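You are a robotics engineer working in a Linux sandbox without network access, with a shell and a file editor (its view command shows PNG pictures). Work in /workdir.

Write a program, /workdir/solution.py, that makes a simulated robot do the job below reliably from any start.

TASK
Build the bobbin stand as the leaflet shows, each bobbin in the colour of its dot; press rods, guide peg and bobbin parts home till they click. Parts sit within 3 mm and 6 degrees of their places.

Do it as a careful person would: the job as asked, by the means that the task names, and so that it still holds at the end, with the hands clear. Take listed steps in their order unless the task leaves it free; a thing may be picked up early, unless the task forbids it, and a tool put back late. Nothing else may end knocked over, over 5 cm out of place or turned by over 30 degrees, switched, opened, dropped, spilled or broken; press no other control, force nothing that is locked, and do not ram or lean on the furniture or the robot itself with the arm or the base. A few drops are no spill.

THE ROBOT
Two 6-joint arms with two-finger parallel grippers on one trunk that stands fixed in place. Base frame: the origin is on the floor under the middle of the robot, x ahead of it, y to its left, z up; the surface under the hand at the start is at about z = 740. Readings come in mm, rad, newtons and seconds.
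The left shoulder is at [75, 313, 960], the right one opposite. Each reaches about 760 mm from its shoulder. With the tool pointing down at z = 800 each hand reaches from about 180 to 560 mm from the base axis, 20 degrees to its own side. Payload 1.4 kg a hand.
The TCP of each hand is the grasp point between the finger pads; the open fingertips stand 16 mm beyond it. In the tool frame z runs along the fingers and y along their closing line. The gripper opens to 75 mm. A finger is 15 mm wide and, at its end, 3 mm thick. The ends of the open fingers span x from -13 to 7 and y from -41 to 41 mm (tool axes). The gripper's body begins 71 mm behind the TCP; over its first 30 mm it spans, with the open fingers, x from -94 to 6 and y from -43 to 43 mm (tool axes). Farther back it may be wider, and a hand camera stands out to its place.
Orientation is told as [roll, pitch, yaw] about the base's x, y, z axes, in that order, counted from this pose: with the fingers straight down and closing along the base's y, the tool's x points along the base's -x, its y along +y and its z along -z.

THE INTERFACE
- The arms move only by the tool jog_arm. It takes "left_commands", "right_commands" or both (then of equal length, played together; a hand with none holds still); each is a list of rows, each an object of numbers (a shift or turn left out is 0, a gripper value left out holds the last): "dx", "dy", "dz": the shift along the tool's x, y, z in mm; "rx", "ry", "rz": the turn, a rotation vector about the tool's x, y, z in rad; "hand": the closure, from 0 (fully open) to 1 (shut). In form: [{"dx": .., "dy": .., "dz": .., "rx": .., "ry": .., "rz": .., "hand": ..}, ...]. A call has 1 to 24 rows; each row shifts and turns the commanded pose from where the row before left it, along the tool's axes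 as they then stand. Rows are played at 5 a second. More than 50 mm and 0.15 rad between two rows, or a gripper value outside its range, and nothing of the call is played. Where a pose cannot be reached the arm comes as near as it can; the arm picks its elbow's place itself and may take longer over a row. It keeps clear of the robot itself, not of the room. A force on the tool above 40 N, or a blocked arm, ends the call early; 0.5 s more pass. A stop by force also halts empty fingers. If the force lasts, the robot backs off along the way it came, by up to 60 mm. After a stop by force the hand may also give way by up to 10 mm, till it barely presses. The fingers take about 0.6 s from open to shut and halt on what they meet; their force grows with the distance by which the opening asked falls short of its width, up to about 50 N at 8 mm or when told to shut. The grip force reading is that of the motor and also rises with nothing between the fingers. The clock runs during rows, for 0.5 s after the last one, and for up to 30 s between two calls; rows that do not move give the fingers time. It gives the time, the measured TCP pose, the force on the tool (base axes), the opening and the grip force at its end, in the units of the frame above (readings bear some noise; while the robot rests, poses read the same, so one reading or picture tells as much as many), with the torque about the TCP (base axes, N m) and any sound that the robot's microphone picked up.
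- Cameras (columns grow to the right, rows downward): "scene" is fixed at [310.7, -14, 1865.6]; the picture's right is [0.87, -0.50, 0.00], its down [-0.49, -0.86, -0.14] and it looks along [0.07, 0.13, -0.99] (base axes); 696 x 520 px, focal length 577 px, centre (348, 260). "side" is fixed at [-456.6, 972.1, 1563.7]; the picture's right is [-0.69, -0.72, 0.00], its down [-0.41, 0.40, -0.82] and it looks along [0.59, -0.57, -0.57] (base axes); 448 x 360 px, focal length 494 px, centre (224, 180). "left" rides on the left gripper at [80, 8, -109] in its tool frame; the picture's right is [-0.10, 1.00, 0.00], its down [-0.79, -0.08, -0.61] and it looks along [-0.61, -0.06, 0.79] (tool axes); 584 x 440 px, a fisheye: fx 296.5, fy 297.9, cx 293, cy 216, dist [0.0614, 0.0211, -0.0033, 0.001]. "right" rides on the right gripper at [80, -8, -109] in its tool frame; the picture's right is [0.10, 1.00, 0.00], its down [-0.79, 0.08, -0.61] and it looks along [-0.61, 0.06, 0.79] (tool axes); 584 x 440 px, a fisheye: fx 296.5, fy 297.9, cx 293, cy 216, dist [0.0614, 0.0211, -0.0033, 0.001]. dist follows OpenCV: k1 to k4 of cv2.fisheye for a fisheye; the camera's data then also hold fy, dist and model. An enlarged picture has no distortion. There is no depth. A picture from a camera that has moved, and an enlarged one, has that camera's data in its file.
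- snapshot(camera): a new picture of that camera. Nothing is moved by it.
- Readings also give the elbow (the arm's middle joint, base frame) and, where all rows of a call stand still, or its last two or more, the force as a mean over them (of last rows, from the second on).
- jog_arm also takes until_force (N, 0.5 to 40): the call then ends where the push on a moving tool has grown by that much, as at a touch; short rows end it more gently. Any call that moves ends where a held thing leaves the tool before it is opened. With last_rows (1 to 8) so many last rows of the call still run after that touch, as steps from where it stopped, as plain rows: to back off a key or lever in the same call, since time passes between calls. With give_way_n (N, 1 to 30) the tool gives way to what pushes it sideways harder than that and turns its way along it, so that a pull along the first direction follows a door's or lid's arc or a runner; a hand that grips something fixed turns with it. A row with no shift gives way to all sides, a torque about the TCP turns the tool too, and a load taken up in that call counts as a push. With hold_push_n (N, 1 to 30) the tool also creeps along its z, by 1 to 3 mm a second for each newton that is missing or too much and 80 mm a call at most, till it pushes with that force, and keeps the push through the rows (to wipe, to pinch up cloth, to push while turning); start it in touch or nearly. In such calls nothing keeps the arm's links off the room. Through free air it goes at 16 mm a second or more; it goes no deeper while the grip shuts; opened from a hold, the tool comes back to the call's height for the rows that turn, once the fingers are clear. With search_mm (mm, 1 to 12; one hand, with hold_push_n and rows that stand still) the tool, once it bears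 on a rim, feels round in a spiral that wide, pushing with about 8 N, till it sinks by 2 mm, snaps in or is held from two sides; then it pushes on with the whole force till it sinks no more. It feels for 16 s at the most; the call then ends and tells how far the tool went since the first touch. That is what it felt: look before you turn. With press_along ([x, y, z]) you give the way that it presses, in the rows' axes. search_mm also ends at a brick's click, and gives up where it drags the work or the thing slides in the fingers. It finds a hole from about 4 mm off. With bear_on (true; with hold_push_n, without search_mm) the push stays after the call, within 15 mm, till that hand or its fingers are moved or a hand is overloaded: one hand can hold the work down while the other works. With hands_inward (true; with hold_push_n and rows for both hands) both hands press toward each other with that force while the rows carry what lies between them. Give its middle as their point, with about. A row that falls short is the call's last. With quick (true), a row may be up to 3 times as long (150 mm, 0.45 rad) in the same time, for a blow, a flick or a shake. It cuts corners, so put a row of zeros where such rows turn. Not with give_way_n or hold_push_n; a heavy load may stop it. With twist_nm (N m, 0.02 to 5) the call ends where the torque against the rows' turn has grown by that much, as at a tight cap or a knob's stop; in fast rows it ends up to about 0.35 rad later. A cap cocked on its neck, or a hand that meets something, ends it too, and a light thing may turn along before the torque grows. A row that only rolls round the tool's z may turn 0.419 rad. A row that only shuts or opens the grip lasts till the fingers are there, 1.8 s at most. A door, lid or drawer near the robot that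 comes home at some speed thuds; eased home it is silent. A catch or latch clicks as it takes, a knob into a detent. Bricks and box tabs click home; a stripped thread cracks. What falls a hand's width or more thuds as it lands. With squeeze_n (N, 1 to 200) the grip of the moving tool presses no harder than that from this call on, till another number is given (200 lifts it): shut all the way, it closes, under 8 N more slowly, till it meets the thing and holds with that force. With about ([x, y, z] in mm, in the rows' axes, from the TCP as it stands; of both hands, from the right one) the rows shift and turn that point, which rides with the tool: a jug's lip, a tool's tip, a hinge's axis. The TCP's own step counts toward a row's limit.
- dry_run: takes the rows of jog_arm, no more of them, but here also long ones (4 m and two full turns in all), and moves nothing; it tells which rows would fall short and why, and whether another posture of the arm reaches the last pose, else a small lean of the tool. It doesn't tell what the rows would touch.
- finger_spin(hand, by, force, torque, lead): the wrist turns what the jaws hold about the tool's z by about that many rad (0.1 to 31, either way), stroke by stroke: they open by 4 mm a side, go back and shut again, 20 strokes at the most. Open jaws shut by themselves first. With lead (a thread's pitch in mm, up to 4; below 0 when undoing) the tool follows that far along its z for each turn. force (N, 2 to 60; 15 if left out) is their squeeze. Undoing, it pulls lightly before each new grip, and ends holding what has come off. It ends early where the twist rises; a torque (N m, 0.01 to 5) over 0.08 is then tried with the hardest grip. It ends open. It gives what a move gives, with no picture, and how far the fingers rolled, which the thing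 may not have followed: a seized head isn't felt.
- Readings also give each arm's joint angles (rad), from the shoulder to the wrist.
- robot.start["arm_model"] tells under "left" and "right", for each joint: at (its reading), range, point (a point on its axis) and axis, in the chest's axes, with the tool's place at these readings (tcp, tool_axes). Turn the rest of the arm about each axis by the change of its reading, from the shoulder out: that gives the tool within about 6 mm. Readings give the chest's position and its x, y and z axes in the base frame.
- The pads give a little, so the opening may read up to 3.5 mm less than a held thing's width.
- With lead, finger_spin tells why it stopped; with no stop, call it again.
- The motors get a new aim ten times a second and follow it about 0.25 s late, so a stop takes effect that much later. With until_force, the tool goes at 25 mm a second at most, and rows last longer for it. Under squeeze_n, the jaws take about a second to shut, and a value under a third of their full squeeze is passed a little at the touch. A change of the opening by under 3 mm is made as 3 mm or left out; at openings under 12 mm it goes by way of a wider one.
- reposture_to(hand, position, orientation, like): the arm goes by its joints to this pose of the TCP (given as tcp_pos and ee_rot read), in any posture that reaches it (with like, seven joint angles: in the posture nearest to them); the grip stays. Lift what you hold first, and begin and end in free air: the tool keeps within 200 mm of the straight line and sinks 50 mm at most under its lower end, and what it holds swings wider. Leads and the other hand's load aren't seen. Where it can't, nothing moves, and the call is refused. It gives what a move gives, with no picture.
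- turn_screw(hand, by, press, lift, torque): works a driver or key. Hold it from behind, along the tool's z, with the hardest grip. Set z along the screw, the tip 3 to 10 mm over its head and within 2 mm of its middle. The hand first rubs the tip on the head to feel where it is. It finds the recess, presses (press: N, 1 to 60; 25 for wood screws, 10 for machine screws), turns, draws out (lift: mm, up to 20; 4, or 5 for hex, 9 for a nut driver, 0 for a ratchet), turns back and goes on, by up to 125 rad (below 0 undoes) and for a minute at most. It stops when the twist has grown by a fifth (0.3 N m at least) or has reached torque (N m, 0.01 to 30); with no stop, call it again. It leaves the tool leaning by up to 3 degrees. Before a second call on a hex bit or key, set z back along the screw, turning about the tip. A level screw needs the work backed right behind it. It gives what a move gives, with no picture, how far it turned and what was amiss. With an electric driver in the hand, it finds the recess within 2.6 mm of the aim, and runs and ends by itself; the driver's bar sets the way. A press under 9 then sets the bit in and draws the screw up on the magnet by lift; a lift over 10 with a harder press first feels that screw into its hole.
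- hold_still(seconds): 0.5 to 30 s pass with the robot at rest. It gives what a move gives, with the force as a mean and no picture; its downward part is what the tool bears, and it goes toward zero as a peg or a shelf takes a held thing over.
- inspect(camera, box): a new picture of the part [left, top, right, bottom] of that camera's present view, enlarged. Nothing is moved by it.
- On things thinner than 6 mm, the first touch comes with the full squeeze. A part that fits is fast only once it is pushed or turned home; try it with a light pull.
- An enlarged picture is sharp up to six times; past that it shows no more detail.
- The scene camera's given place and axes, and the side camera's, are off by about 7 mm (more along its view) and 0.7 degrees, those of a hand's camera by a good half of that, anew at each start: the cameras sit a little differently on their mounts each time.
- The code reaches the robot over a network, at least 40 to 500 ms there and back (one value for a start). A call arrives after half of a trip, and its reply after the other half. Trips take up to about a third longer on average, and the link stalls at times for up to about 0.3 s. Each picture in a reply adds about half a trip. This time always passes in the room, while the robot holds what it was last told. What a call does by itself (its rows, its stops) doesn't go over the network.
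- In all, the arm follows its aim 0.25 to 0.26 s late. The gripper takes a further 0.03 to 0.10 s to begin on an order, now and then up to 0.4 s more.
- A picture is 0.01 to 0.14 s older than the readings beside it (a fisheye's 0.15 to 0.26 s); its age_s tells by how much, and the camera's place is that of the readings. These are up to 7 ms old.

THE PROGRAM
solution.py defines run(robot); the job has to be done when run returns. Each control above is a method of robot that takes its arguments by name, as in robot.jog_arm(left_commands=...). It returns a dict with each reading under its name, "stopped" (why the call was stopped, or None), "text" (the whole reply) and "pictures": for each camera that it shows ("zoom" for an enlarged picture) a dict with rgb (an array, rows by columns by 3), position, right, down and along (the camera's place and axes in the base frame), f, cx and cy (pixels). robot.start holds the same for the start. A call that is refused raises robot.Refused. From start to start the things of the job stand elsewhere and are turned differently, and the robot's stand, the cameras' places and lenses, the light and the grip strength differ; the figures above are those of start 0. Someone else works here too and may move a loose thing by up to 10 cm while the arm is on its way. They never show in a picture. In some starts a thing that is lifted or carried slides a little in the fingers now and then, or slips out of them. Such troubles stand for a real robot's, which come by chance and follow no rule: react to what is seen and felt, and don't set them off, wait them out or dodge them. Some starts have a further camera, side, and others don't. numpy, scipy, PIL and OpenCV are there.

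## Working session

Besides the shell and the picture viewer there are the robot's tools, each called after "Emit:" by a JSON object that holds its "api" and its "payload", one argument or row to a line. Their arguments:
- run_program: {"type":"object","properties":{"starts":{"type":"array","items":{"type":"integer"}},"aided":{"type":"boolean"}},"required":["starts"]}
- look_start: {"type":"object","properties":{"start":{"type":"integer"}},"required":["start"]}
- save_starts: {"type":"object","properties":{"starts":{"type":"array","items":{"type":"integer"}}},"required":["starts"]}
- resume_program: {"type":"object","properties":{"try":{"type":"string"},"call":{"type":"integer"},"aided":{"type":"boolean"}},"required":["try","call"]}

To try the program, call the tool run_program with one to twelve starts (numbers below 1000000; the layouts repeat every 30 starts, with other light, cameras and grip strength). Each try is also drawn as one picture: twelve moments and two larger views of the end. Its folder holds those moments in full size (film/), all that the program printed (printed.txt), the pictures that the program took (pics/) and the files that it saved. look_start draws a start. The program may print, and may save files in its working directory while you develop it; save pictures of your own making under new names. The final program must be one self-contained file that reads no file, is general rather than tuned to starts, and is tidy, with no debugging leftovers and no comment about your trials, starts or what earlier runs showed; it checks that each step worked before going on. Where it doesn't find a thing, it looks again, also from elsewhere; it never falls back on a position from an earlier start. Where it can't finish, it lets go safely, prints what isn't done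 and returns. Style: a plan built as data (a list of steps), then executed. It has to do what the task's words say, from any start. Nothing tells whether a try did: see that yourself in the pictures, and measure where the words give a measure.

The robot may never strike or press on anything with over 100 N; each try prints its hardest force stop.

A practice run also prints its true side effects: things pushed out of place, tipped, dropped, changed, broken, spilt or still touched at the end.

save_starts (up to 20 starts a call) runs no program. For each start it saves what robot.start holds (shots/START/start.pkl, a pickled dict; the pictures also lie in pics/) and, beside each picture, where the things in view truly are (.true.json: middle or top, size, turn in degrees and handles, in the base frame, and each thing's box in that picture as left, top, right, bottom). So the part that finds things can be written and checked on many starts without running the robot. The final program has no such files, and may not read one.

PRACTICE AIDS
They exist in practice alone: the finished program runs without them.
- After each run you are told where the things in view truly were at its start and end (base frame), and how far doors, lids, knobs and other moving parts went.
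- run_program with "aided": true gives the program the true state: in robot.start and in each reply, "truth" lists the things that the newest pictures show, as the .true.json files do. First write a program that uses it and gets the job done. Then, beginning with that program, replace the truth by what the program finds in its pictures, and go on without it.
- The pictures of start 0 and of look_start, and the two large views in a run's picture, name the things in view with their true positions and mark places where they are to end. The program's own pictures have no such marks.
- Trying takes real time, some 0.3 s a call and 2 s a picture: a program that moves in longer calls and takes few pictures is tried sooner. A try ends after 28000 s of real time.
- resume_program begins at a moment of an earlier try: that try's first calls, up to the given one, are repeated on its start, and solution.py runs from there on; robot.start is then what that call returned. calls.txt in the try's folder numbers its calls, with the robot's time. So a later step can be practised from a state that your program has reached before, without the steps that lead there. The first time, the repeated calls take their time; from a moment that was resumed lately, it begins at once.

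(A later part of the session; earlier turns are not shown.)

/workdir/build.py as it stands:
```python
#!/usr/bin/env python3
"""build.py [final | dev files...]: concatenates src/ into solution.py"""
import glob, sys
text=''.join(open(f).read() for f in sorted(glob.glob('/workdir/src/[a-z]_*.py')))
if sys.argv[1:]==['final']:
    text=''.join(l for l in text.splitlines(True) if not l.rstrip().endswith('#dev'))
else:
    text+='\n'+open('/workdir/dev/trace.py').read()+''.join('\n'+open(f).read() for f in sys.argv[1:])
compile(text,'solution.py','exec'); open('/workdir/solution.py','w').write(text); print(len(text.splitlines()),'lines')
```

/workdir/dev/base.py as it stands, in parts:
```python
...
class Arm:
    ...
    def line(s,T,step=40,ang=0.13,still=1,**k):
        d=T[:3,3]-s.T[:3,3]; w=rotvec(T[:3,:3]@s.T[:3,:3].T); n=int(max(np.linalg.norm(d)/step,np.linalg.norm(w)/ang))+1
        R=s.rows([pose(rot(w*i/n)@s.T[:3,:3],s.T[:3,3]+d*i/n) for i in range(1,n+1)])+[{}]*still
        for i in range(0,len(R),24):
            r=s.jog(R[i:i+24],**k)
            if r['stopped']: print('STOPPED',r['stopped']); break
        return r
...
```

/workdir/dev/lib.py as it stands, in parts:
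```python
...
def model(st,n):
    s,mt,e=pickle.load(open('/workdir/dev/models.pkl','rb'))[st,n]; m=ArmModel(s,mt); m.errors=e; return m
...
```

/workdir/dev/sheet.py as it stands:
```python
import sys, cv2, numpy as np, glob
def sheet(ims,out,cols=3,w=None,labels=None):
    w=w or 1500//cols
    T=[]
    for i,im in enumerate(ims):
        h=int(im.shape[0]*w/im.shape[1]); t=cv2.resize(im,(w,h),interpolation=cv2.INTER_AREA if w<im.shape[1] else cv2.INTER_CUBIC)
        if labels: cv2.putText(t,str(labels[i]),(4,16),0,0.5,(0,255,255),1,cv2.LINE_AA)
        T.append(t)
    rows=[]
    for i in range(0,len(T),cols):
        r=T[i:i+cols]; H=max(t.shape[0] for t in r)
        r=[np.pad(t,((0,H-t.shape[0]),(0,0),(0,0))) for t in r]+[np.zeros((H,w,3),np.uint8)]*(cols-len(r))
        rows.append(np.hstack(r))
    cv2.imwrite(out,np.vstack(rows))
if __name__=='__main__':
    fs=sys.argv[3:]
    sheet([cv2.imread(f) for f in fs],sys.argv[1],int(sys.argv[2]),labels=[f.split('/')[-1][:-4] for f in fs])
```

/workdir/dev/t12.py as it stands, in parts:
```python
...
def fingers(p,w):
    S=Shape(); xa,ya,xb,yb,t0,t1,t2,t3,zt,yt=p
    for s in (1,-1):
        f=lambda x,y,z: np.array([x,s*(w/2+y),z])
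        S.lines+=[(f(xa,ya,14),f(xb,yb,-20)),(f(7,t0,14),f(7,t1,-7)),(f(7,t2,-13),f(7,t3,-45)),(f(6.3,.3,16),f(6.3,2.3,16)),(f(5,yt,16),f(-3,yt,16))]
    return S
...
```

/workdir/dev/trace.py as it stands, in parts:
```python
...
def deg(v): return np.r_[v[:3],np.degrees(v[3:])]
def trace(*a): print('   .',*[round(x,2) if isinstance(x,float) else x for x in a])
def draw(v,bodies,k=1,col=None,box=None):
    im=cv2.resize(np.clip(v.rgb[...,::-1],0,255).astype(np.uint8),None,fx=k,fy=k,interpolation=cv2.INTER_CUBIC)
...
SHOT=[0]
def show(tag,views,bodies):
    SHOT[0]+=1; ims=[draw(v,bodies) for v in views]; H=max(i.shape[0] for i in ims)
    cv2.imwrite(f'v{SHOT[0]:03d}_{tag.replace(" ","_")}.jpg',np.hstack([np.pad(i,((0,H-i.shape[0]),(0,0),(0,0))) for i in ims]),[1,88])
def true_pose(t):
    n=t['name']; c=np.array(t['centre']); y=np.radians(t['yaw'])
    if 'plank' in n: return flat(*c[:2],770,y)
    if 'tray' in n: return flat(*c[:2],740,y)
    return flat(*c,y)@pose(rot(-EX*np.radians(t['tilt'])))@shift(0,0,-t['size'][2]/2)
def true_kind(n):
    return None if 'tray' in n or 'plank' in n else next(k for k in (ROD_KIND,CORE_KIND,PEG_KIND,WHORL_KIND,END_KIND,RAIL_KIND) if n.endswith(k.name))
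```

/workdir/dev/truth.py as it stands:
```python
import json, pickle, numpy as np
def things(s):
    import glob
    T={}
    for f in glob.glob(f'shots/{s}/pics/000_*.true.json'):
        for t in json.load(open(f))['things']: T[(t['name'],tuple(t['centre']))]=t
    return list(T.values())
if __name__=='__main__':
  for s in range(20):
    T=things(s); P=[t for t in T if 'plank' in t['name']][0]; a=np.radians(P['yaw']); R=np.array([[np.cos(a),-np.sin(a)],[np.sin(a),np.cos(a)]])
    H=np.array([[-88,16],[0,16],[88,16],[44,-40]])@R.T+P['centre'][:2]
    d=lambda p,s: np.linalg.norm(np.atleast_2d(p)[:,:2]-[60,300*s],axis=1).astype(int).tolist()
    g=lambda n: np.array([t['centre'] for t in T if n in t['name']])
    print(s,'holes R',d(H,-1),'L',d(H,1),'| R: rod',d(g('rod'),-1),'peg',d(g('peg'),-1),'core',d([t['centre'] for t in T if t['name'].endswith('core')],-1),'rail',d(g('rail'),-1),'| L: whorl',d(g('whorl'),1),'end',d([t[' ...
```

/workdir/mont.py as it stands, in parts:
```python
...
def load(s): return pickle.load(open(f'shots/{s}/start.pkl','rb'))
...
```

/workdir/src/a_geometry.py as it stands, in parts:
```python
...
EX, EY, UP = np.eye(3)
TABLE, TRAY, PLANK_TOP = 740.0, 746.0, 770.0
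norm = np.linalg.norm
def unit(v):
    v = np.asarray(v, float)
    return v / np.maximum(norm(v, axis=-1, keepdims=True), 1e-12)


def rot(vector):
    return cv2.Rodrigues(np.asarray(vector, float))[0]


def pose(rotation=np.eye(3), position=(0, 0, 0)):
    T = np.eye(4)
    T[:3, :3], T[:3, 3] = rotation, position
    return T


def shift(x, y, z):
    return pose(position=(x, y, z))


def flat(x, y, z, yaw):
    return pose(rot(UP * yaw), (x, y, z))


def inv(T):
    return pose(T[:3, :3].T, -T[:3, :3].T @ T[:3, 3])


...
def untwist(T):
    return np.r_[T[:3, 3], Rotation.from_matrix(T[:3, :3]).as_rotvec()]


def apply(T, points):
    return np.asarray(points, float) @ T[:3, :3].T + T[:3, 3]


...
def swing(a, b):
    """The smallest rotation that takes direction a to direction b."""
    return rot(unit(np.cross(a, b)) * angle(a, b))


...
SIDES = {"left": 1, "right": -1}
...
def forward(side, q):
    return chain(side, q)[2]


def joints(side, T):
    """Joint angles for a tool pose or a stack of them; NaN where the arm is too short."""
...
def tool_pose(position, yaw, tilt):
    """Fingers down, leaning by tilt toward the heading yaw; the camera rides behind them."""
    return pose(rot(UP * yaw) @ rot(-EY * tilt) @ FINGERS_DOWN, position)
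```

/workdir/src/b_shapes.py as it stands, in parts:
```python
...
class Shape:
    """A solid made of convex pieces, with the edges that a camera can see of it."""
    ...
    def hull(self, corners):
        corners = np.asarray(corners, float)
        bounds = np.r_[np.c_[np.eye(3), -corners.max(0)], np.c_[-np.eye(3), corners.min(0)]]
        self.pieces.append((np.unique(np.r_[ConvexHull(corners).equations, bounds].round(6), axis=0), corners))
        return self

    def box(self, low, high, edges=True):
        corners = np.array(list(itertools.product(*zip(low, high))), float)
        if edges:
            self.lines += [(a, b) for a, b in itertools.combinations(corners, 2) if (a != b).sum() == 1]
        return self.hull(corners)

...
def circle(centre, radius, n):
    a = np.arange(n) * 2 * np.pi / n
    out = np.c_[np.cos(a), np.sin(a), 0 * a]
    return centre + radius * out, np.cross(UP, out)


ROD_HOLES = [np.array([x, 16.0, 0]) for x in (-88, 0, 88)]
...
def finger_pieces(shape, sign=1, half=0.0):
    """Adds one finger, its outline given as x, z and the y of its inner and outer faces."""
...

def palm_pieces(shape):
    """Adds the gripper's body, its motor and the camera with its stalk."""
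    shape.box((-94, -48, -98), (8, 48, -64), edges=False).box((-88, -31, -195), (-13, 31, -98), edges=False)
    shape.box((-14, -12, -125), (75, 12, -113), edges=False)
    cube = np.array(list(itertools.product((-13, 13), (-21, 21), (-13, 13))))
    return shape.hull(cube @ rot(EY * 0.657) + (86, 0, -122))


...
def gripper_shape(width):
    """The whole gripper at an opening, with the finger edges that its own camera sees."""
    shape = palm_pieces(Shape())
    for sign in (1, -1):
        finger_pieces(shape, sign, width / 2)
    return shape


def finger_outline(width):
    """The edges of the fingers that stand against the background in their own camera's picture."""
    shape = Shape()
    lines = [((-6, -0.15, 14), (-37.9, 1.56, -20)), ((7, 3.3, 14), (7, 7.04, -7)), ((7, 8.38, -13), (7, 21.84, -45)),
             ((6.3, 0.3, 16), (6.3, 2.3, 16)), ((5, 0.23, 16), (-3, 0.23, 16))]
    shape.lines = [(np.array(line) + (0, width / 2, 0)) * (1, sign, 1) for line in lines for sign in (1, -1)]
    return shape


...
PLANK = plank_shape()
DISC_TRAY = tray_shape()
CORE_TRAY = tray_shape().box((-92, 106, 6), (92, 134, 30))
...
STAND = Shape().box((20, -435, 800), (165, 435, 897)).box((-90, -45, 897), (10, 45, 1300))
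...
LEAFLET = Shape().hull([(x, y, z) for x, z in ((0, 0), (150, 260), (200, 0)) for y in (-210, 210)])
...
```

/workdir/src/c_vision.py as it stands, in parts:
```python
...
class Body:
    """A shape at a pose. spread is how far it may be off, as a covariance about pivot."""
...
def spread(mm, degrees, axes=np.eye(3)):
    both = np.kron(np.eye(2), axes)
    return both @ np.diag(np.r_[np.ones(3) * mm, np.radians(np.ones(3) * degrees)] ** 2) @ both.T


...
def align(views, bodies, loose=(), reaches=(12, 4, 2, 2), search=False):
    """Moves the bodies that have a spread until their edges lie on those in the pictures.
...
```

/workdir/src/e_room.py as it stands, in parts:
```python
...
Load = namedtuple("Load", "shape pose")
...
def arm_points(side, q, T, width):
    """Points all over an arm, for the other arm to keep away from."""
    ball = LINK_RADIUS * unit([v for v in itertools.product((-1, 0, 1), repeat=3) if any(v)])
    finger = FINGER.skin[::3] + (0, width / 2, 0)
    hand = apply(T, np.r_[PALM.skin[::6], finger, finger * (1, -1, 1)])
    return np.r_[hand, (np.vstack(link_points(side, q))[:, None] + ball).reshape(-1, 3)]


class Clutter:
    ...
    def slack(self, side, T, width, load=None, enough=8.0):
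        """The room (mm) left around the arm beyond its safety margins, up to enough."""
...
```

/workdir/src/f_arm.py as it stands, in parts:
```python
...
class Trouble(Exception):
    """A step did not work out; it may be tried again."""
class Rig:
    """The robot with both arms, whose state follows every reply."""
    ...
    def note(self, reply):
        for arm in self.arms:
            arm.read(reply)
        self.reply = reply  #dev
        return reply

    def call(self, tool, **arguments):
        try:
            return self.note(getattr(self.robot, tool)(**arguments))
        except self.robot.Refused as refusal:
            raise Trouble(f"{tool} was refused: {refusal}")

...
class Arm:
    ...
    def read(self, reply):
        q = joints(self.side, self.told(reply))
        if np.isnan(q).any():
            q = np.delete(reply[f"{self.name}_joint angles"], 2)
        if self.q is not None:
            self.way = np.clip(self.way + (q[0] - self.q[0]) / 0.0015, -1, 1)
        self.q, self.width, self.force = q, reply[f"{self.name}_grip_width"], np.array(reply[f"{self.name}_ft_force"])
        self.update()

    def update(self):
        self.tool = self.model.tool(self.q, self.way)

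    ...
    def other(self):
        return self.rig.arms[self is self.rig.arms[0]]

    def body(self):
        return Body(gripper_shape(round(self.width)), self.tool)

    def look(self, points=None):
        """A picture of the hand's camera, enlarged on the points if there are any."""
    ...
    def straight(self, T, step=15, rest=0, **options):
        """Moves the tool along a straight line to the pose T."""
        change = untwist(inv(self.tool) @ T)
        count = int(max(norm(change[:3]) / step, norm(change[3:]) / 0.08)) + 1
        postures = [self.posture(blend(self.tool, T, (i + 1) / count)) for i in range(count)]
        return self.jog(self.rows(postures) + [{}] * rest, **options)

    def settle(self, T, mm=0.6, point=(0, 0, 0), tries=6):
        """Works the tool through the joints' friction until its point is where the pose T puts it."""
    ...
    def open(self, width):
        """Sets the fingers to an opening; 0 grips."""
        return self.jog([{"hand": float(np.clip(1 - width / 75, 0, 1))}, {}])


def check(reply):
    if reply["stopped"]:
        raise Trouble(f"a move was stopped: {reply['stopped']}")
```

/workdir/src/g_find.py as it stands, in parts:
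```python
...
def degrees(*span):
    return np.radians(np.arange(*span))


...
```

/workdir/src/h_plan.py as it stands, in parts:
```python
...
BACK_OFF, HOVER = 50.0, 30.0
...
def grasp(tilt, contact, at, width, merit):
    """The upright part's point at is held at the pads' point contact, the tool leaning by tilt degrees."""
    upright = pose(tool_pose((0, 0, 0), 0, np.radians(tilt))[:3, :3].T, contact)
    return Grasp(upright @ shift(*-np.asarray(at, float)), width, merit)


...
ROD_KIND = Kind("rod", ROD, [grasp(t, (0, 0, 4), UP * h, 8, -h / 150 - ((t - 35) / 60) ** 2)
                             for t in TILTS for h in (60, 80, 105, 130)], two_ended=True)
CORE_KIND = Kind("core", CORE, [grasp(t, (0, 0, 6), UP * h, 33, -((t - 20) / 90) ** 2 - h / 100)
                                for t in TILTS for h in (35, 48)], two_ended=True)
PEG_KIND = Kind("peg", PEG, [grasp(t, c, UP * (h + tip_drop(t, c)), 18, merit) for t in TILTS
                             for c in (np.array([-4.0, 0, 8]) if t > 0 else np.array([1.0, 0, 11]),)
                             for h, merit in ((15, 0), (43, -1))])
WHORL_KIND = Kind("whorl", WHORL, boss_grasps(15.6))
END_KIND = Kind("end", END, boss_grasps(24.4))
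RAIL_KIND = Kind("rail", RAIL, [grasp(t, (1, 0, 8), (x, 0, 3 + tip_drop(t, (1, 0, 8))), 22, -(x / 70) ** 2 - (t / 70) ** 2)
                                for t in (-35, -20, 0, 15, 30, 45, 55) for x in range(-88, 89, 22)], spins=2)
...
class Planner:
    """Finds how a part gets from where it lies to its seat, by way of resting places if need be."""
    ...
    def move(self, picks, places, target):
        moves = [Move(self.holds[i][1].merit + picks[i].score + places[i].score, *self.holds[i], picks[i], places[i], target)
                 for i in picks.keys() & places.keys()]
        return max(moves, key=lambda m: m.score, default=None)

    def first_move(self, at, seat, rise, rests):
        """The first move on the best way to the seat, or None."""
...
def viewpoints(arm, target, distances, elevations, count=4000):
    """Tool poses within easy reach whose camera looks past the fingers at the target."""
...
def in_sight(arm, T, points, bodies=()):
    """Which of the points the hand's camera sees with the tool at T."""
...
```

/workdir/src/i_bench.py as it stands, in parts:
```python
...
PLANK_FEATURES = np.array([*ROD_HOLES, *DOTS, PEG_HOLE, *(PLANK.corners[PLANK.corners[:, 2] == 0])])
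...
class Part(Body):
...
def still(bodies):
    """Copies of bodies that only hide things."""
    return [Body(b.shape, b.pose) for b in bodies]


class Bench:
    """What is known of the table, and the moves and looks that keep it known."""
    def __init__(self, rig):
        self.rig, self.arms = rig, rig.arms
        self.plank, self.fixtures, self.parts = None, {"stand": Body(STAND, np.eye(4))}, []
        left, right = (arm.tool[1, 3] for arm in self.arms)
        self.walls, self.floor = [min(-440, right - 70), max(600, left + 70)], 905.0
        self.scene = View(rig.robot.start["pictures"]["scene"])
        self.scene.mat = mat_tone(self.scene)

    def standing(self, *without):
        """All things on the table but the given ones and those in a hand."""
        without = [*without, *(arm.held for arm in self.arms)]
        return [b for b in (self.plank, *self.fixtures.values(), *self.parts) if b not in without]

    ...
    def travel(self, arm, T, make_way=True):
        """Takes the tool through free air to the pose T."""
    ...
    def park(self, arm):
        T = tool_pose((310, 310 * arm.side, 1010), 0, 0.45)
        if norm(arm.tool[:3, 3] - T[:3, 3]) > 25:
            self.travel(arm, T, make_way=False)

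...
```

```bash
cd /workdir && python3 - <<'E'
p='/workdir/src/b_shapes.py'; s=open(p).read()
a=s.index('def palm_pieces'); b=s.index('def finger_outline')
s=s[:a]+'''def hand_body():
    return Shape().box((-94, -48, -98), (8, 48, -64), edges=False).box((-88, -31, -195), (-13, 31, -98), edges=False)


def palm_shape():
    """The gripper's body and motor, and the camera on its stalk."""
    cube = np.array(list(itertools.product((-13, 13), (-21, 21), (-13, 13))))
    return hand_body().box((-14, -12, -125), (75, 12, -113)).hull(cube @ rot(EY * 0.657) + (86, 0, -122))


@functools.lru_cache(None)
def gripper_shape(width):
    """What a gripper at an opening hides from a camera."""
    return finger_pieces(finger_pieces(hand_body(), 1, width / 2), -1, width / 2)


'''+s[b:]
s=s.replace("palm_pieces(Shape())","palm_shape()")
open(p,'w').write(s)
E
cat > dev/t22.py <<'E'
exec(open('dev/lib.py').read()); exec(open('dev/trace.py').read())
from truth import things
for s in range(20):
    T=things(s); tr=[t for t in T if 'core tray' in t['name']]
    if not tr: continue
    X=inv(flat(*tr[0]['centre'][:2],0,np.radians(tr[0]['yaw'])))
    print(s,' | '.join(f"{t['name'][-4:]} {apply(X,t['centre']).round().astype(int).tolist()} y{(t['yaw']-tr[0]['yaw']+180)%360-180:.0f} t{t['tilt']}" for t in T if t['name'][-4:] in (' peg','core','rail')))
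E
python3 dev/t22.py
```

```text
3 rail [0, 25, 756] y0 t0 |  peg [102, -156, 758] y62 t80 | core [87, 68, 763] y-46 t90 | core [5, -89, 763] y143 t90 | core [-42, -67, 763] y11 t90
5 rail [7, 15, 756] y-34 t0 |  peg [-32, 217, 749] y-93 t90 | core [-86, -98, 763] y-6 t90 | core [106, -155, 781] y115 t0 | core [24, -132, 763] y31 t90
8 rail [-3, 47, 756] y21 t0 |  peg [92, -129, 755] y101 t90 | core [8, -133, 763] y-67 t90 | core [4, -57, 763] y40 t90 | core [-58, -150, 781] y-164 t0
12 rail [1, 24, 756] y0 t0 |  peg [-112, -81, 758] y42 t79 | core [-64, -45, 763] y39 t90 | core [1, -40, 763] y127 t90 | core [57, -129, 763] y77 t90
13 rail [22, 35, 756] y-151 t0 |  peg [23, 159, 760] y-43 t102 | core [-48, -113, 762] y135 t90 | core [-91, -103, 762] y-57 t90 | core [-101, -45, 763] y-7 t90
16 rail [0, 25, 756] y0 t0 |  peg [98, 151, 758] y-71 t79 | core [50, -118, 763] y79 t90 | core [8, 74, 762] y44 t90 | core [7, -21, 763] y-115 t90
17 rail [0, 25, 756] y0 t0 |  peg [-85, -79, 755] y-43 t90 | core [5, 75, 762] y136 t90 | core [99, -61, 763] y169 t90 | core [-82, -146, 763] y99 t90
18 rail [1, 25, 756] y0 t0 |  peg [2, -14, 755] y88 t90 | core [7, 60, 762] y-106 t90 | core [24, -139, 763] y78 t90 | core [103, 93, 763] y168 t89
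```

```bash
cd /workdir && cat >> src/i_bench.py <<'E'

    def watch(self, arm, points, avoid):
        """Puts the hand where it sees the points from beside the other hand, which will be at the poses avoid."""
        holder, middle = arm.other, points.mean(0)
        tools, sight, distance = viewpoints(arm, middle, (170, 420), (10, 55), 12000)
        across = np.abs(unit(sight[:, :2]) @ unit(avoid[0][:2, 1]))
        hopes = 2 * across - distance / 300 - np.abs(sight[:, 2]) - 0.1 * norm(joints(arm.side, tools) - arm.q, axis=1)
        clutter = self.clutter()
        clutter.points = np.vstack([clutter.points, *(arm_points(holder.side, joints(holder.side, T), T, 60) for T in avoid)])
        covers = still(self.standing()) + [Body(gripper_shape(30), avoid[0])]
        features = apply(self.plank.pose, PLANK_FEATURES)
        best, best_hope = None, -np.inf
        for i in np.argsort(-hopes)[:600]:
            if hopes[i] <= best_hope:
                break
            hope = hopes[i] - 3 * (1 - in_sight(arm, tools[i], points, covers).mean())
            hope -= 0.1 * max(8 - in_sight(arm, tools[i], features).sum(), 0)
            if hope > best_hope and clutter.slack(arm.side, tools[i], arm.width, enough=22) >= 22:
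                best, best_hope = tools[i], hope
        if best is None:
            raise Trouble(f"the {arm.name} hand finds no place to watch from")
        trace("watch", best_hope, best[:3, 3])  #dev
        self.travel(arm, best)

    def sharpen(self, arm, part, mm=2.5, turn=4):
        """Corrects the pose of a part from where the hand now is; tells whether the part is there."""
        view = arm.look(apply(part.pose, part.shape.corners))
        older = [([v], spread(0.8, 0.2)) for v in part.views[-2:]]
        part.spread = spread(mm, turn)
        before = part.pose  #dev
        align([view, *part.views[-2:]], [part, *self.covers(part)], older, reaches=(24, 8, 3, 2), search=True)
        trace("sharpen", part.kind.name, part.match, part.seen, deg(untwist(inv(before) @ part.pose)))  #dev
        show("sharpen", [view], [part, *self.covers(part)])  #dev
        part.views.append(view)
        return part.match > 0.5
E
cat > src/j_job.py <<'E'


# ------------------------------------------------------------------- the job

FIXED = spread(0.01, 0.001)


class Hands:
    """Takes, carries and seats one part at a time."""

    def __init__(self, bench):
        self.bench = bench

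    def take(self, part, move):
        arm, bench = move.arm, self.bench
        hold = inv(part.pose) @ move.pick.tool
        arm.open(move.pick.opening)
        bench.travel(arm, move.pick.tool @ shift(0, 0, -BACK_OFF))
        for back in (BACK_OFF, 20):
            arm.settle(part.pose @ hold @ shift(0, 0, -back), 2.0)
            if not bench.sharpen(arm, part):
                raise Trouble(f"the {part.kind.name} is not where it was")
        arm.settle(part.pose @ hold @ shift(0, 0, -6), 1.0)
        arm.settle(part.pose @ hold, 0.7, tries=4)
        reply = arm.open(0)
        trace("grip", arm.width, reply[arm.name + "_finger_force"], arm.force)  #dev
        arm.held, arm.load = part, Load(part.shape, inv(arm.tool) @ part.pose)
        start = arm.tool
        for up in (12, 28, 45):
            check(arm.straight(shift(0, 0, up) @ start, 6))
            trace("lift", arm.width, arm.force)  #dev
        self.feel(arm)

    def feel(self, arm):
        """Finds how the held part sits in the fingers."""
        part = arm.held
        part.pose, part.pivot = arm.tool @ arm.load.pose, inv(arm.load.pose)[:3, 3]
        part.spread = spread((2, 1, 2), (2, 4, 2), arm.tool[:3, :3])
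        view = arm.look(apply(part.pose, part.shape.corners))
        align([view], [part, arm.body()], reaches=(24, 8, 3, 2), search=True)
        trace("feel", part.match, part.seen, deg(untwist(inv(arm.tool) @ part.pose @ inv(arm.load.pose))))  #dev
        show("feel", [view], [part, arm.body()])  #dev
        arm.load = Load(part.shape, inv(arm.tool) @ part.pose)

    def measure(self, arm, focus):
        """Aligns both hands' cameras with the stand and the held part with both; gives the tool's true pose."""
        bench, part = self.bench, arm.held
        groups = [[a.look(), a.look(focus)] for a in (arm, arm.other)]
        base = [Body(b.shape, b.pose, FIXED) for b in (bench.plank, *(p for p in bench.parts if p.seated))]
        hands = [arm.body(), arm.other.body()]
        part.pose, part.spread = arm.tool @ arm.load.pose, None
        for group in groups:
            align(group[:1], [*base, part, *hands], [(group, spread(2, 0.5))], reaches=(8, 3))
        hands[0].pose = groups[0][0].camera @ inv(arm.model.mount)
        part.pose, part.spread = hands[0].pose @ arm.load.pose, spread(1.5, 2)
        views = groups[0] + groups[1]
        align(views, [*base, part, *hands], [(group, spread(0.7, 0.15)) for group in groups], reaches=(16, 6, 3, 2), search=True)
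        tool = groups[0][0].camera @ inv(arm.model.mount)
        trace("measure", part.match, part.seen, base[0].match, "hand", deg(untwist(inv(tool) @ part.pose @ inv(arm.load.pose))),  #dev
              "tool", deg(untwist(inv(arm.tool) @ tool)))  #dev
        show("measure", views, [*base, part, *hands])  #dev
        arm.load = Load(part.shape, inv(tool) @ part.pose)
        return tool
E
cat > dev/xt.py <<'E'
def dump(b,name):
    D=dict(arms=[(a.model.mount,a.model.errors,a.model.looks,a.way,a.lens.mat,a.load and a.load.pose,a.held and b.parts.index(a.held)) for a in b.arms],plank=b.plank.pose,fix={k:f.pose for k,f in b.fixtures.items()},walls=b.walls,floor=b.floor,
           parts=[(p.kind.name,p.colour,p.pose,p.seated) for p in b.parts],calls=CALLS[0])
    pickle.dump(D,open(name+'.pkl','wb')); print('DUMP',name,'call',CALLS[0])
CALLS=[0]
class Counted:
    def __init__(s,r,start=None): s.r=r; s.Refused=r.Refused; s.start=dict(r.start); s.truth={}
    def __getattr__(s,k):
        def f(**a):
            CALLS[0]+=1; x=getattr(s.r,k)(**a)
            for t in (x.get('truth') or []): s.truth[t['name']+(str(round(t['centre'][0]/9))+str(round(t['centre'][1]/9)) if 'rod' in t['name'] else '')]=t
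            return x
        return f
KINDS_={k.name:k for k in (ROD_KIND,CORE_KIND,PEG_KIND,WHORL_KIND,END_KIND,RAIL_KIND)}
def restore(robot,f,st):
    D=pickle.load(open(f,'rb')); R=Counted(robot); S0=pickle.load(open(f'/workdir/shots/{st}/start.pkl','rb')); now=R.start; R.start=S0
    rig=Rig(R); b=Bench(rig); CALLS[0]=D.get('calls',0); b.plank=Body(PLANK,D['plank']); b.walls,b.floor=D['walls'],D['floor']
    for k,T in D['fix'].items(): b.fixtures[k]=Body({'stand':STAND,'leaflet':LEAFLET,'left':DISC_TRAY,'right':CORE_TRAY}[k],T)
    for k,c,T,s in D.get('parts',[]): p=Part(KINDS_[k],c,T); p.seated=s; b.parts.append(p)
    rig.note(now)
    for a,x in zip(b.arms,D['arms']):
        a.model.mount,a.model.errors,a.model.looks,a.way,a.lens.mat=x[:5]; a.update()
        if len(x)>5 and x[5] is not None: a.held=b.parts[x[6]]; a.load=Load(a.held.shape,x[5])
    return b
def from_truth(b,st):
    import sys,os; sys.path.insert(0,'/workdir/dev'); from truth import things
    d=os.getcwd(); os.chdir('/workdir'); T=things(st); os.chdir(d)
    X=b.plank.pose@inv(true_pose([t for t in T if 'plank' in t['name']][0])); b.X=X
    for t in T:
        k=true_kind(t['name'])
        if k: b.parts.append(Part(k,t['name'].split()[0],X@true_pose(t)))
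        elif 'tray' in t['name']: n='right' if 'core' in t['name'] else 'left'; b.fixtures[n]=Body(CORE_TRAY if n=='right' else DISC_TRAY,X@true_pose(t))
    b.floor=TRAY; b.walls=[b.fixtures['right'].pose[1,3]-245,b.fixtures['left'].pose[1,3]+290]
def said(r,n=''): print('   >',r['stopped'],'|',[ (k,v) for k,v in r.items() if not k.startswith(('left_','right_','chest')) and k not in('text','stopped','pictures','truth')],r.get(n+'_ft_force'),r.get(n+'_mean force'),r.get(n+'_grip_width'))
def truth_of(b,name,cam='scene'):
    r=b.rig.robot.snapshot(camera=cam); T=r['truth']; T=T['things'] if isinstance(T,dict) else T
    P=[t for t in T if 'plank' in t['name']]
    for t in T:
        if name in t['name'] and P: print('   truth',t['name'],apply(inv(true_pose(P[0])),t['centre']).round(1),'tilt',t['tilt'],'plank',P[0]['centre'],P[0]['yaw'])
E
cat > dev/x2.py <<'E'
def upright(T,seat):
    return pose(swing(T[:3,2]*np.sign(T[2,2]),UP)@T[:3,:3],seat)
def run(robot):
    b=restore(robot,'/workdir/runs/008_start0/cal.pkl',0); CALLS[0]=41; from_truth(b,0); H=Hands(b)
    part=max((p for p in b.parts if p.kind is ROD_KIND),key=lambda p:p.pose[1,3]); seat=b.plank.pose@shift(*(ROD_HOLES[1]-24*UP))
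    m=Planner(b.arms,b.clutter(part),ROD_KIND).first_move(part.pose,seat,24+HOVER,[]); arm=m.arm; print(arm.name,m.score,m.grasp.pose)
    hole=apply(b.plank.pose,ROD_HOLES[1]); 
    b.park(arm); b.watch(arm.other,hole+np.outer([1,15,30,60],UP),[shift(0,0,z)@m.place.tool for z in (40,0,60)])
    H.take(part,m); dump(b,'held')
    goal=m.place.tool@m.grasp.pose
    b.travel(arm,shift(0,0,24+HOVER)@goal@inv(arm.load.pose))
    for h in (20,8,3,3):
        tool=H.measure(arm,hole+np.array([[-15,-15,-5],[15,15,70]])); print('  part',apply(inv(seat),part.pose[:3,3]),np.degrees(part.pose[:2,2]))
        want=shift(0,0,24+h)@upright(part.pose,seat[:3,3]); arm.settle(arm.tool@inv(tool)@want@inv(arm.load.pose),0.5,arm.load.pose[:3,3])
    dump(b,'over')
    tool=H.measure(arm,hole+np.array([[-15,-15,-5],[15,15,70]])); print('  part',apply(inv(seat),part.pose[:3,3]),np.degrees(part.pose[:2,2]))
    for h in (-4,-10,-16,-22,-28,-34):
        want=shift(0,0,24+h)@upright(part.pose,seat[:3,3]); said(arm.straight(arm.tool@inv(tool)@want@inv(arm.load.pose),3,rest=2),arm.name)
        tool=H.measure(arm,hole+np.array([[-15,-15,-5],[15,15,130]])); print('  part',apply(inv(seat),part.pose[:3,3]),np.degrees(part.pose[:2,2])); truth_of(b,'rod',arm.other.name); dump(b,f'in{-h}')
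E
./build.py dev/xt.py dev/x2.py
```

```text
1334 lines
```

Emit:
{"api": "resume_program", "payload": {
  "try": "008_start0",
  "call": 41,
  "aided": true
}}

```text
start 0: the program crashed; ended at 85 s after 0 calls; force stops 0; side effects: none; picture: runs/009_start0/film.png
truly, at the start (base frame, mm): bobbin stand plank middle [374.0, 146.0, 755.0], turned -52.0 degrees; orange bobbin whorl middle [218.0, 581.0, 760.0], turned -97.0 degrees; teal bobbin whorl middle [452.0, 365.0, 760.0], turned 131.0 degrees; purple bobbin whorl middle [293.0, 523.0, 760.0], turned 179.0 degrees; beech top rail middle [327.0, -198.0, 756.0], turned -79.0 degrees; white guide peg middle [246.0, -190.0, 755.0], turned -118.0 degrees; steel bobbin rod middle [452.0, -105.0, 820.0], turned -93.0 degrees; orange bobbin core middle [209.0, -136.0, 763.0], turned -130.0 degrees; orange bobbin end middle [374.0, 483.0, 761.0], turned -168.0 degrees; steel bobbin rod middle [450.0, -155.0, 820.0], turned -93.0 degrees; teal bobbin core middle [395.0, -145.0, 763.0], turned -146.0 degrees; teal bobbin end middle [417.0, 582.0, 761.0], turned -177.0 degrees; steel bobbin rod middle [447.0, -205.0, 820.0], turned -93.0 degrees; purple bobbin core middle [235.0, -80.0, 763.0], turned -91.0 degrees; purple bobbin end middle [343.0, 375.0, 761.0], turned -180.0 degrees; bobbin end tray middle [348.0, 483.0, 748.0], turned -97.0 degrees
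truly, at the end (base frame, mm): bobbin stand plank middle [374.0, 146.0, 755.0], turned -52.0 degrees; orange bobbin whorl middle [218.0, 581.0, 760.0], turned -97.0 degrees; teal bobbin whorl middle [452.0, 365.0, 760.0], turned 131.0 degrees; purple bobbin whorl middle [293.0, 523.0, 760.0], turned 179.0 degrees; beech top rail middle [327.0, -198.0, 756.0], turned -79.0 degrees; white guide peg middle [246.0, -190.0, 755.0], turned -118.0 degrees; steel bobbin rod middle [452.0, -105.0, 820.0], turned -93.0 degrees; orange bobbin core middle [209.0, -136.0, 763.0], turned -130.0 degrees; orange bobbin end middle [374.0, 483.0, 761.0], turned -168.0 degrees; steel bobbin rod middle [450.0, -155.0, 820.0], turned -93.0 degrees; teal bobbin core middle [395.0, -145.0, 763.0], turned -146.0 degrees; teal bobbin end middle [417.0, 582.0, 761.0], turned -177.0 degrees; steel bobbin rod middle [447.0, -205.0, 820.0], turned -93.0 degrees; purple bobbin core middle [235.0, -80.0, 763.0], turned -91.0 degrees; purple bobbin end middle [343.0, 375.0, 761.0], turned -180.0 degrees; bobbin core tray middle [328.0, -178.0, 755.0], turned -93.0 degrees
Traceback (most recent call last):
  File "solution.py", line 1319, in run
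    b=restore(robot,'/workdir/runs/008_start0/cal.pkl',0); CALLS[0]=41; from_truth(b,0); H=Hands(b)
                                                                        ~~~~~~~~~~^^^^^
  File "solution.py", line 1308, in from_truth
    b.floor=TRAY; b.walls=[b.fixtures['right'].pose[1,3]-245,b.fixtures['left'].pose[1,3]+290]
                           ~~~~~~~~~~^^^^^^^^^
KeyError: 'right'
```

```bash
cd /workdir && python3 - <<'E'
p='/workdir/dev/xt.py'; s=open(p).read()
s=s.replace("    X=b.plank.pose@","    if st==0: T.append(dict(name='bobbin core tray',centre=[328,-178,755],yaw=-93))\n    X=b.plank.pose@")
open(p,'w').write(s)
p='/workdir/dev/trace.py'; s=open(p).read()
s=s.replace("def trace(*a): print('   .',*[round(x,2) if isinstance(x,float) else x for x in a])","""def trace(*a):
    with open('trace.txt','a') as f: print(*[round(x,2) if isinstance(x,float) else x for x in a],file=f)""")
s=s.replace("    SHOT[0]+=1;","    SHOT[0]+=1; trace('   pic',SHOT[0]);")
open(p,'w').write(s)
E
python3 -m pyflakes --version; ./build.py dev/xt.py dev/x2.py
```

```text
1336 lines
python3.13: No module named pyflakes
```

Emit:
{"api": "resume_program", "payload": {
  "try": "008_start0",
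  "call": 41,
  "aided": true
}}

```text
start 0: the program ran to its end; ended at 156 s after 96 calls; force stops 0; side effects: kate rod is still touched; picture: runs/010_start0/film.png
truly, at the start (base frame, mm): bobbin stand plank middle [374.0, 146.0, 755.0], turned -52.0 degrees; orange bobbin whorl middle [218.0, 581.0, 760.0], turned -97.0 degrees; teal bobbin whorl middle [452.0, 365.0, 760.0], turned 131.0 degrees; purple bobbin whorl middle [293.0, 523.0, 760.0], turned 179.0 degrees; beech top rail middle [327.0, -198.0, 756.0], turned -79.0 degrees; white guide peg middle [246.0, -190.0, 755.0], turned -118.0 degrees; steel bobbin rod middle [452.0, -105.0, 820.0], turned -93.0 degrees; orange bobbin core middle [209.0, -136.0, 763.0], turned -130.0 degrees; orange bobbin end middle [374.0, 483.0, 761.0], turned -168.0 degrees; steel bobbin rod middle [450.0, -155.0, 820.0], turned -93.0 degrees; teal bobbin core middle [395.0, -145.0, 763.0], turned -146.0 degrees; teal bobbin end middle [417.0, 582.0, 761.0], turned -177.0 degrees; steel bobbin rod middle [447.0, -205.0, 820.0], turned -93.0 degrees; purple bobbin core middle [235.0, -80.0, 763.0], turned -91.0 degrees; purple bobbin end middle [343.0, 375.0, 761.0], turned -180.0 degrees; bobbin end tray middle [348.0, 483.0, 748.0], turned -97.0 degrees
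truly, at the end (base frame, mm): bobbin stand plank middle [374.0, 146.0, 755.0], turned -52.0 degrees; orange bobbin whorl middle [218.0, 581.0, 760.0], turned -97.0 degrees; teal bobbin whorl middle [452.0, 365.0, 760.0], turned 131.0 degrees; purple bobbin whorl middle [293.0, 523.0, 760.0], turned 179.0 degrees; beech top rail middle [327.0, -198.0, 756.0], turned -79.0 degrees; white guide peg middle [246.0, -190.0, 755.0], turned -118.0 degrees; steel bobbin rod middle [412.0, 162.0, 841.0], turned -22.0 degrees; orange bobbin core middle [209.0, -136.0, 763.0], turned -130.0 degrees; orange bobbin end middle [374.0, 483.0, 761.0], turned -168.0 degrees; steel bobbin rod middle [450.0, -155.0, 820.0], turned -93.0 degrees; teal bobbin core middle [395.0, -145.0, 763.0], turned -146.0 degrees; teal bobbin end middle [417.0, 582.0, 761.0], turned -177.0 degrees; steel bobbin rod middle [447.0, -205.0, 820.0], turned -93.0 degrees; purple bobbin core middle [235.0, -80.0, 763.0], turned -91.0 degrees; purple bobbin end middle [343.0, 375.0, 761.0], turned -180.0 degrees; bobbin stand leaflet middle [697.0, 113.0, 873.0], turned -81.0 degrees
 [ 284.  -125.4   50. ] tilt 0 plank [374.0, 146.0, 755.0] -52.0
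   truth steel bobbin rod [ 321.5 -158.6   50. ] tilt 0 plank [374.0, 146.0, 755.0] -52.0
DUMP in4 call 107
   > None | [('time', 141.0), ("left joints allow a turn about the tool's z of", [2.967, -1.222])] [-3.8, 0.4, 6.8] [-2.97, 0.31, 8.05] 7.0
  part [ 2.82  1.07 23.93] [-0.6   0.27]
   truth steel bobbin rod [ 1.5 16.6 74. ] tilt 1 plank [374.0, 146.0, 755.0] -52.0
   truth steel bobbin rod [ 284.  -125.4   50. ] tilt 0 plank [374.0, 146.0, 755.0] -52.0
   truth steel bobbin rod [ 321.5 -158.6   50. ] tilt 0 plank [374.0, 146.0, 755.0] -52.0
DUMP in10 call 113
   > None | [('time', 143.9), ("left joints allow a turn about the tool's z of", [2.967, -1.222])] [-4.5, 0.5, 15.0] [-5.27, 0.83, 15.53] 7.0
  part [ 5.49  6.83 23.72] [-0.66 -0.09]
   truth steel bobbin rod [ 5.2 21.3 74. ] tilt 4 plank [374.0, 146.0, 755.0] -52.0
   truth steel bobbin rod [ 284.  -125.4   50. ] tilt 0 plank [374.0, 146.0, 755.0] -52.0
   truth steel bobbin rod [ 321.5 -158.6   50. ] tilt 0 plank [374.0, 146.0, 755.0] -52.0
DUMP in16 call 119
   > None | [('time', 147.3), ("left joints allow a turn about the tool's z of", [2.967, -1.222])] [-0.5, 3.3, 15.8] [-1.16, 3.49, 16.07] 7.0
  part [18.35 27.41 18.32] [-6.5   0.47]
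   truth steel bobbin rod [10.  40.4 71. ] tilt 19 plank [374.0, 146.0, 755.0] -52.0
   truth steel bobbin rod [ 284.  -125.4   50. ] tilt 0 plank [374.0, 146.0, 755.0] -52.0
   truth steel bobbin rod [ 321.5 -158.6   50. ] tilt 0 plank [374.0, 146.0, 755.0] -52.0
DUMP in22 call 125
   > None | [('time', 151.3), ("left joints allow a turn about the tool's z of", [3.142, -1.047])] [0.7, 5.7, 20.7] [0.61, 5.36, 21.08] 7.0
  part [18.37 26.92 17.28] [-6.18 -0.43]
   truth steel bobbin rod [10.6 41.2 70. ] tilt 20 plank [374.0, 146.0, 755.0] -52.0
   truth steel bobbin rod [ 284.  -125.4   50. ] tilt 0 plank [374.0, 146.0, 755.0] -52.0
   truth steel bobbin rod [ 321.5 -158.6   50. ] tilt 0 plank [374.0, 146.0, 755.0] -52.0
DUMP in28 call 131
   > None | [('time', 155.5), ("left joints allow a turn about the tool's z of", [3.142, -1.047])] [2.3, 6.9, 25.5] [1.86, 6.77, 26.25] 7.0
  part [ 9.01 25.03  8.33] [-4.77 -3.51]
   truth steel bobbin rod [10.8 39.8 71. ] tilt 19 plank [374.0, 146.0, 755.0] -52.0
   truth steel bobbin rod [ 284.  -125.4   50. ] tilt 0 plank [374.0, 146.0, 755.0] -52.0
   truth steel bobbin rod [ 321.5 -158.6   50. ] tilt 0 plank [374.0, 146.0, 755.0] -52.0
DUMP in34 call 137
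```

```bash
cd /workdir/runs/010_start0 && head -14 printed.txt; cat trace.txt | head -90; ls
```

```text
left -0.5363244207000578 [[-0.82  0.   -0.57 45.89]
 [ 0.    1.    0.    0.  ]
 [ 0.57  0.   -0.82 69.53]
 [ 0.    0.    0.    1.  ]]
DUMP held call 62
  part [ 2.08 -1.03 53.34] [-0.4   0.34]
  part [ 1.04  0.22 43.67] [-0.15  0.03]
  part [-0.2   0.27 31.97] [ 0.53 -0.06]
  part [-0.39  0.42 26.37] [ 0.08 -0.03]
DUMP over call 97
  part [ 0.65 -0.22 27.29] [-0.06 -0.04]
   > None | [('time', 138.4), ("left joints allow a turn about the tool's z of", [2.967, -1.222])] [-0.7, 0.2, 0.0] [0.01, -0.11, -0.05] 7.0
  part [ 2.84  1.   24.15] [-0.55  0.3 ]
   truth steel bobbin rod [ 1.5 16.6 74. ] tilt 1 plank [374.0, 146.0, 755.0] -52.0
watch 0.06 [328.33  52.5  857.21]
settle [ 0.74 -3.19  2.64  0.47  0.22  0.21]
settle [ 0.91 -0.24 -0.61  0.17 -0.19  0.03]
sharpen rod 0.92 108 [-0.22 -1.67 -0.34 -0.02  0.12  0.  ]
   pic 1
settle [ 1.86 -1.59 29.04  0.12 -0.08  0.07]
settle [-1.59 -0.78  0.29 -0.05 -0.11 -0.17]
sharpen rod 0.94 187 [-1.35  1.68  0.33  0.03  0.03 -0.  ]
   pic 2
settle [-1.85  1.32 14.04 -0.08 -0.1  -0.15]
settle [ 0.56  1.63 -0.44 -0.46  0.06 -0.06]
settle [ 0.4   0.92  0.06 -0.12  0.06  0.22]
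settle [ 1.28 -0.03  0.04  0.14  0.05  0.04]
settle [ 0.02 -0.   -0.62  0.15 -0.01  0.05]
settle [ 0.02 -0.02  5.38  0.15 -0.01  0.05]
settle [-1.68  0.3   1.81 -0.06 -0.01 -0.21]
settle [ 1.88 -0.48 -1.36  0.1   0.27 -0.16]
settle [-1.17 -0.13 -1.86  0.04 -0.13 -0.07]
grip 7.0 50.2 [ 0.6 -0.2  0.7]
lift 7.0 [ 0.6  0.  -1.9]
lift 7.0 [-0.2 -0.2 -0.9]
lift 7.0 [-0.9  0.3 -0.7]
feel 0.99 73 [ 0.69 -0.66 -0.9   0.17  0.21  0.04]
   pic 3
measure 1.0 137 0.98 hand [ 0.29 -0.01 -0.16  0.01 -0.29  0.04] tool [ 0.06 -0.67  1.01  0.09 -0.12  0.07]
   pic 4
settle [ 4.81  1.75  8.   -0.37  0.27  0.26]
settle [ 2.32  0.6   1.93 -0.34  0.57  0.51]
settle [-0.76 -0.28 -0.49  0.15 -0.1   0.17]
settle [-0.55 -0.56 -0.26  0.05 -0.09 -0.58]
settle [ 0.06  0.47 -0.44 -0.19  0.11 -0.16]
settle [ 0.12  0.28 -0.44 -0.08  0.    0.01]
measure 0.98 154 0.98 hand [ 0.03 -0.01  0.04  0.04 -0.02  0.01] tool [-0.01 -1.18  1.03  0.1  -0.23  0.1 ]
   pic 5
settle [ 6.96  0.82  9.37 -0.06  0.13  0.04]
settle [ 1.52 -0.43  2.02  0.21 -0.05  0.06]
settle [ 0.3   0.11 -0.35  0.28 -0.17  0.  ]
measure 1.0 159 0.98 hand [-0.23 -0.01  0.19  0.    0.25  0.05] tool [-0.23 -1.11  1.02  0.1  -0.16  0.07]
   pic 6
settle [ 3.53  0.03  3.62  0.19 -0.49 -0.13]
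settle [-0.32 -0.51 -0.16 -0.22 -0.17  0.06]
settle [ 0.04 -1.78 -0.6   0.24  0.18  0.26]
settle [-0.43 -0.09 -0.53  0.01  0.05 -0.06]
settle [-0.24  0.02 -0.3  -0.03  0.05 -0.1 ]
measure 0.97 161 0.98 hand [-0.21 -0.01  0.07  0.    0.1   0.02] tool [-0.2  -0.65  1.38  0.08 -0.14  0.06]
   pic 7
settle [-0.06 -0.43 -0.72  0.05 -0.07 -0.03]
settle [-0.31 -0.01 -0.57 -0.04 -0.07 -0.09]
settle [-0.31 -0.01 -0.57 -0.04 -0.07 -0.09]
settle [ 0.04  0.27 -0.45  0.07 -0.03  0.37]
settle [-0.97 -0.35  0.08  0.25 -0.04  0.14]
settle [-0.28  0.64  0.87 -0.11 -0.07 -0.27]
measure 0.96 163 0.98 hand [-0.04 -0.    0.4   0.01  0.    0.01] tool [ 0.01 -0.76  1.04  0.04 -0.24  0.09]
   pic 8
measure 1.0 134 0.98 hand [ 0.11  0.01 -0.16  0.   -0.   -0.01] tool [-0.25 -1.01  1.22  0.09 -0.12  0.02]
   pic 9
measure 1.0 134 0.98 hand [-0.1   0.   -0.02 -0.    0.04  0.01] tool [-0.63 -1.01  0.39  0.13 -0.22  0.09]
   pic 10
measure 0.82 138 0.95 hand [-0.13  0.    0.08  0.12  2.   -0.08] tool [-1.47 -1.47 -0.52  0.2  -0.46  0.28]
   pic 11
measure 0.44 126 0.51 hand [ 0.1  -0.04  0.01  1.12  0.55 -0.87] tool [ 0.01 -1.54 -1.27  0.25 -0.26  0.09]
   pic 12
measure 0.42 127 0.5 hand [ 0.4   0.01 -0.15  0.03  0.62 -0.03] tool [-0.88 -1.35 -1.67  0.22 -0.46  0.08]
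   pic 13
measure 0.52 118 0.45 hand [ 0.34 -0.   -0.18 -1.34 -0.11  1.02] tool [ 0.11  0.35  0.55 -0.1   0.05  0.1 ]
   pic 14
calls.txt
film
film.png
held.pkl
in10.pkl
in16.pkl
in22.pkl
in28.pkl
in34.pkl
in4.pkl
over.pkl
pics
printed.txt
solution.py
trace.txt
v001_sharpen.jpg
v002_sharpen.jpg
v003_feel.jpg
v004_measure.jpg
v005_measure.jpg
v006_measure.jpg
v007_measure.jpg
v008_measure.jpg
v009_measure.jpg
v010_measure.jpg
v011_measure.jpg
v012_measure.jpg
v013_measure.jpg
v014_measure.jpg
```

```bash
cd /workdir && cat > dev/x3.py <<'E'
def run(robot):
    rig=Rig(robot); A=rig.arms; log=[]; cmd={a.name:a.q.copy() for a in A}
    def go(dq,still=0,n=1):
        rows={}
        for a in A:
            Ts=[forward(a.side,cmd[a.name]+dq[a.name]*i/n) for i in range(n+1)]
            rows[a.name+'_commands']=[dict(zip(("dx","dy","dz","rx","ry","rz"),untwist(inv(P)@Q).tolist())) for P,Q in zip(Ts,Ts[1:])]+[{}]*still; cmd[a.name]=cmd[a.name]+dq[a.name]
        r=rig.call('jog_arm',**rows); log.append({a.name:(cmd[a.name].copy(),a.q.copy(),r[a.name+'_tcp_pos'],r[a.name+'_ft_force'],r[a.name+'_joint angles'],r['time']) for a in A})
    go({a.name:joints(a.side,tool_pose((480,250*a.side,960),-.1*a.side,.7))-a.q for a in A},2,20)
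    for j in (0,1,2,3):
        for sg,n in ((1,10),(-1,20),(1,14)):
            for i in range(n): go({a.name:np.eye(6)[j]*sg*(.001 if a.side>0 else .003) for a in A})
    for i in range(4): go({a.name:np.zeros(6) for a in A},5)
    pickle.dump(log,open('log.pkl','wb'))
E
./build.py dev/x3.py
```

```text
1290 lines
```

Emit:
{"api": "run_program", "payload": {
  "starts": [0]
}}

```text
start 0: the program ran to its end; ended at 155 s after 181 calls; force stops 0; side effects: none; picture: runs/011_start0/film.png
truly, at the start (base frame, mm): bobbin stand plank middle [374.0, 146.0, 755.0], turned -52.0 degrees; orange bobbin whorl middle [218.0, 581.0, 760.0], turned -97.0 degrees; teal bobbin whorl middle [452.0, 365.0, 760.0], turned 131.0 degrees; purple bobbin whorl middle [293.0, 523.0, 760.0], turned 179.0 degrees; beech top rail middle [327.0, -198.0, 756.0], turned -79.0 degrees; white guide peg middle [246.0, -190.0, 755.0], turned -118.0 degrees; steel bobbin rod middle [452.0, -105.0, 820.0], turned -93.0 degrees; orange bobbin core middle [209.0, -136.0, 763.0], turned -130.0 degrees; orange bobbin end middle [374.0, 483.0, 761.0], turned -168.0 degrees; steel bobbin rod middle [450.0, -155.0, 820.0], turned -93.0 degrees; teal bobbin core middle [395.0, -145.0, 763.0], turned -146.0 degrees; teal bobbin end middle [417.0, 582.0, 761.0], turned -177.0 degrees; steel bobbin rod middle [447.0, -205.0, 820.0], turned -93.0 degrees; purple bobbin core middle [235.0, -80.0, 763.0], turned -91.0 degrees; purple bobbin end middle [343.0, 375.0, 761.0], turned -180.0 degrees; bobbin end tray middle [348.0, 483.0, 748.0], turned -97.0 degrees
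truly, at the end (base frame, mm): bobbin stand plank middle [374.0, 146.0, 755.0], turned -52.0 degrees; orange bobbin whorl middle [218.0, 581.0, 760.0], turned -97.0 degrees; teal bobbin whorl middle [452.0, 365.0, 760.0], turned 131.0 degrees; purple bobbin whorl middle [293.0, 523.0, 760.0], turned 179.0 degrees; beech top rail middle [327.0, -198.0, 756.0], turned -79.0 degrees; white guide peg middle [246.0, -190.0, 755.0], turned -118.0 degrees; steel bobbin rod middle [452.0, -105.0, 820.0], turned -93.0 degrees; orange bobbin core middle [209.0, -136.0, 763.0], turned -130.0 degrees; orange bobbin end middle [374.0, 483.0, 761.0], turned -168.0 degrees; steel bobbin rod middle [450.0, -155.0, 820.0], turned -93.0 degrees; teal bobbin core middle [395.0, -145.0, 763.0], turned -146.0 degrees; teal bobbin end middle [417.0, 582.0, 761.0], turned -177.0 degrees; steel bobbin rod middle [447.0, -205.0, 820.0], turned -93.0 degrees; purple bobbin core middle [235.0, -80.0, 763.0], turned -91.0 degrees; purple bobbin end middle [343.0, 375.0, 761.0], turned -180.0 degrees; bobbin core tray middle [328.0, -178.0, 755.0], turned -93.0 degrees
```

```bash
cd /workdir && cat > dev/plot.py <<'E'
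import cv2, numpy as np
def plot(series,w=740,h=220,title=''):
    im=np.full((h,w,3),255,np.uint8); A=np.concatenate([np.ravel(s) for s in series]); lo,hi=A.min(),A.max(); n=max(len(s) for s in series)
    Y=lambda v:int(h-10-(v-lo)/(hi-lo+1e-9)*(h-25))
    cv2.line(im,(0,Y(0)),(w,Y(0)),(200,200,200))
    for s,c in zip(series,[(0,0,0),(0,0,255),(0,160,0),(255,0,0),(200,0,200),(0,160,200)]):
        P=[(int(5+i*(w-10)/(n-1)),Y(v)) for i,v in enumerate(s)]; cv2.polylines(im,[np.array(P)],False,c,1,cv2.LINE_AA); [cv2.circle(im,p,2,c,-1) for p in P]
    cv2.putText(im,f'{title} [{lo:.1f},{hi:.1f}]',(4,12),0,.45,(0,0,0),1,cv2.LINE_AA); return im
E
cat > dev/t23.py <<'E'
exec(open('dev/lib.py').read()); from plot import plot
L=pickle.load(open('runs/011_start0/log.pkl','rb')); ims=[]
for j in range(6):
  for n in SIDES:
    C=np.array([l[n][0] for l in L]); Q=np.array([l[n][1] for l in L]); J=np.array([np.delete(l[n][4],2) for l in L])
    ims.append(plot([1000*(C[:,j]-C[0,j]),1000*(Q[:,j]-C[0,j]),1000*(J[:,j]-C[0,j])],title=f'{n} j{j+1}',h=180))
sheet(ims,'pics/a.png',2,740)
E
python3 dev/t23.py
```

```text
(no output)
```

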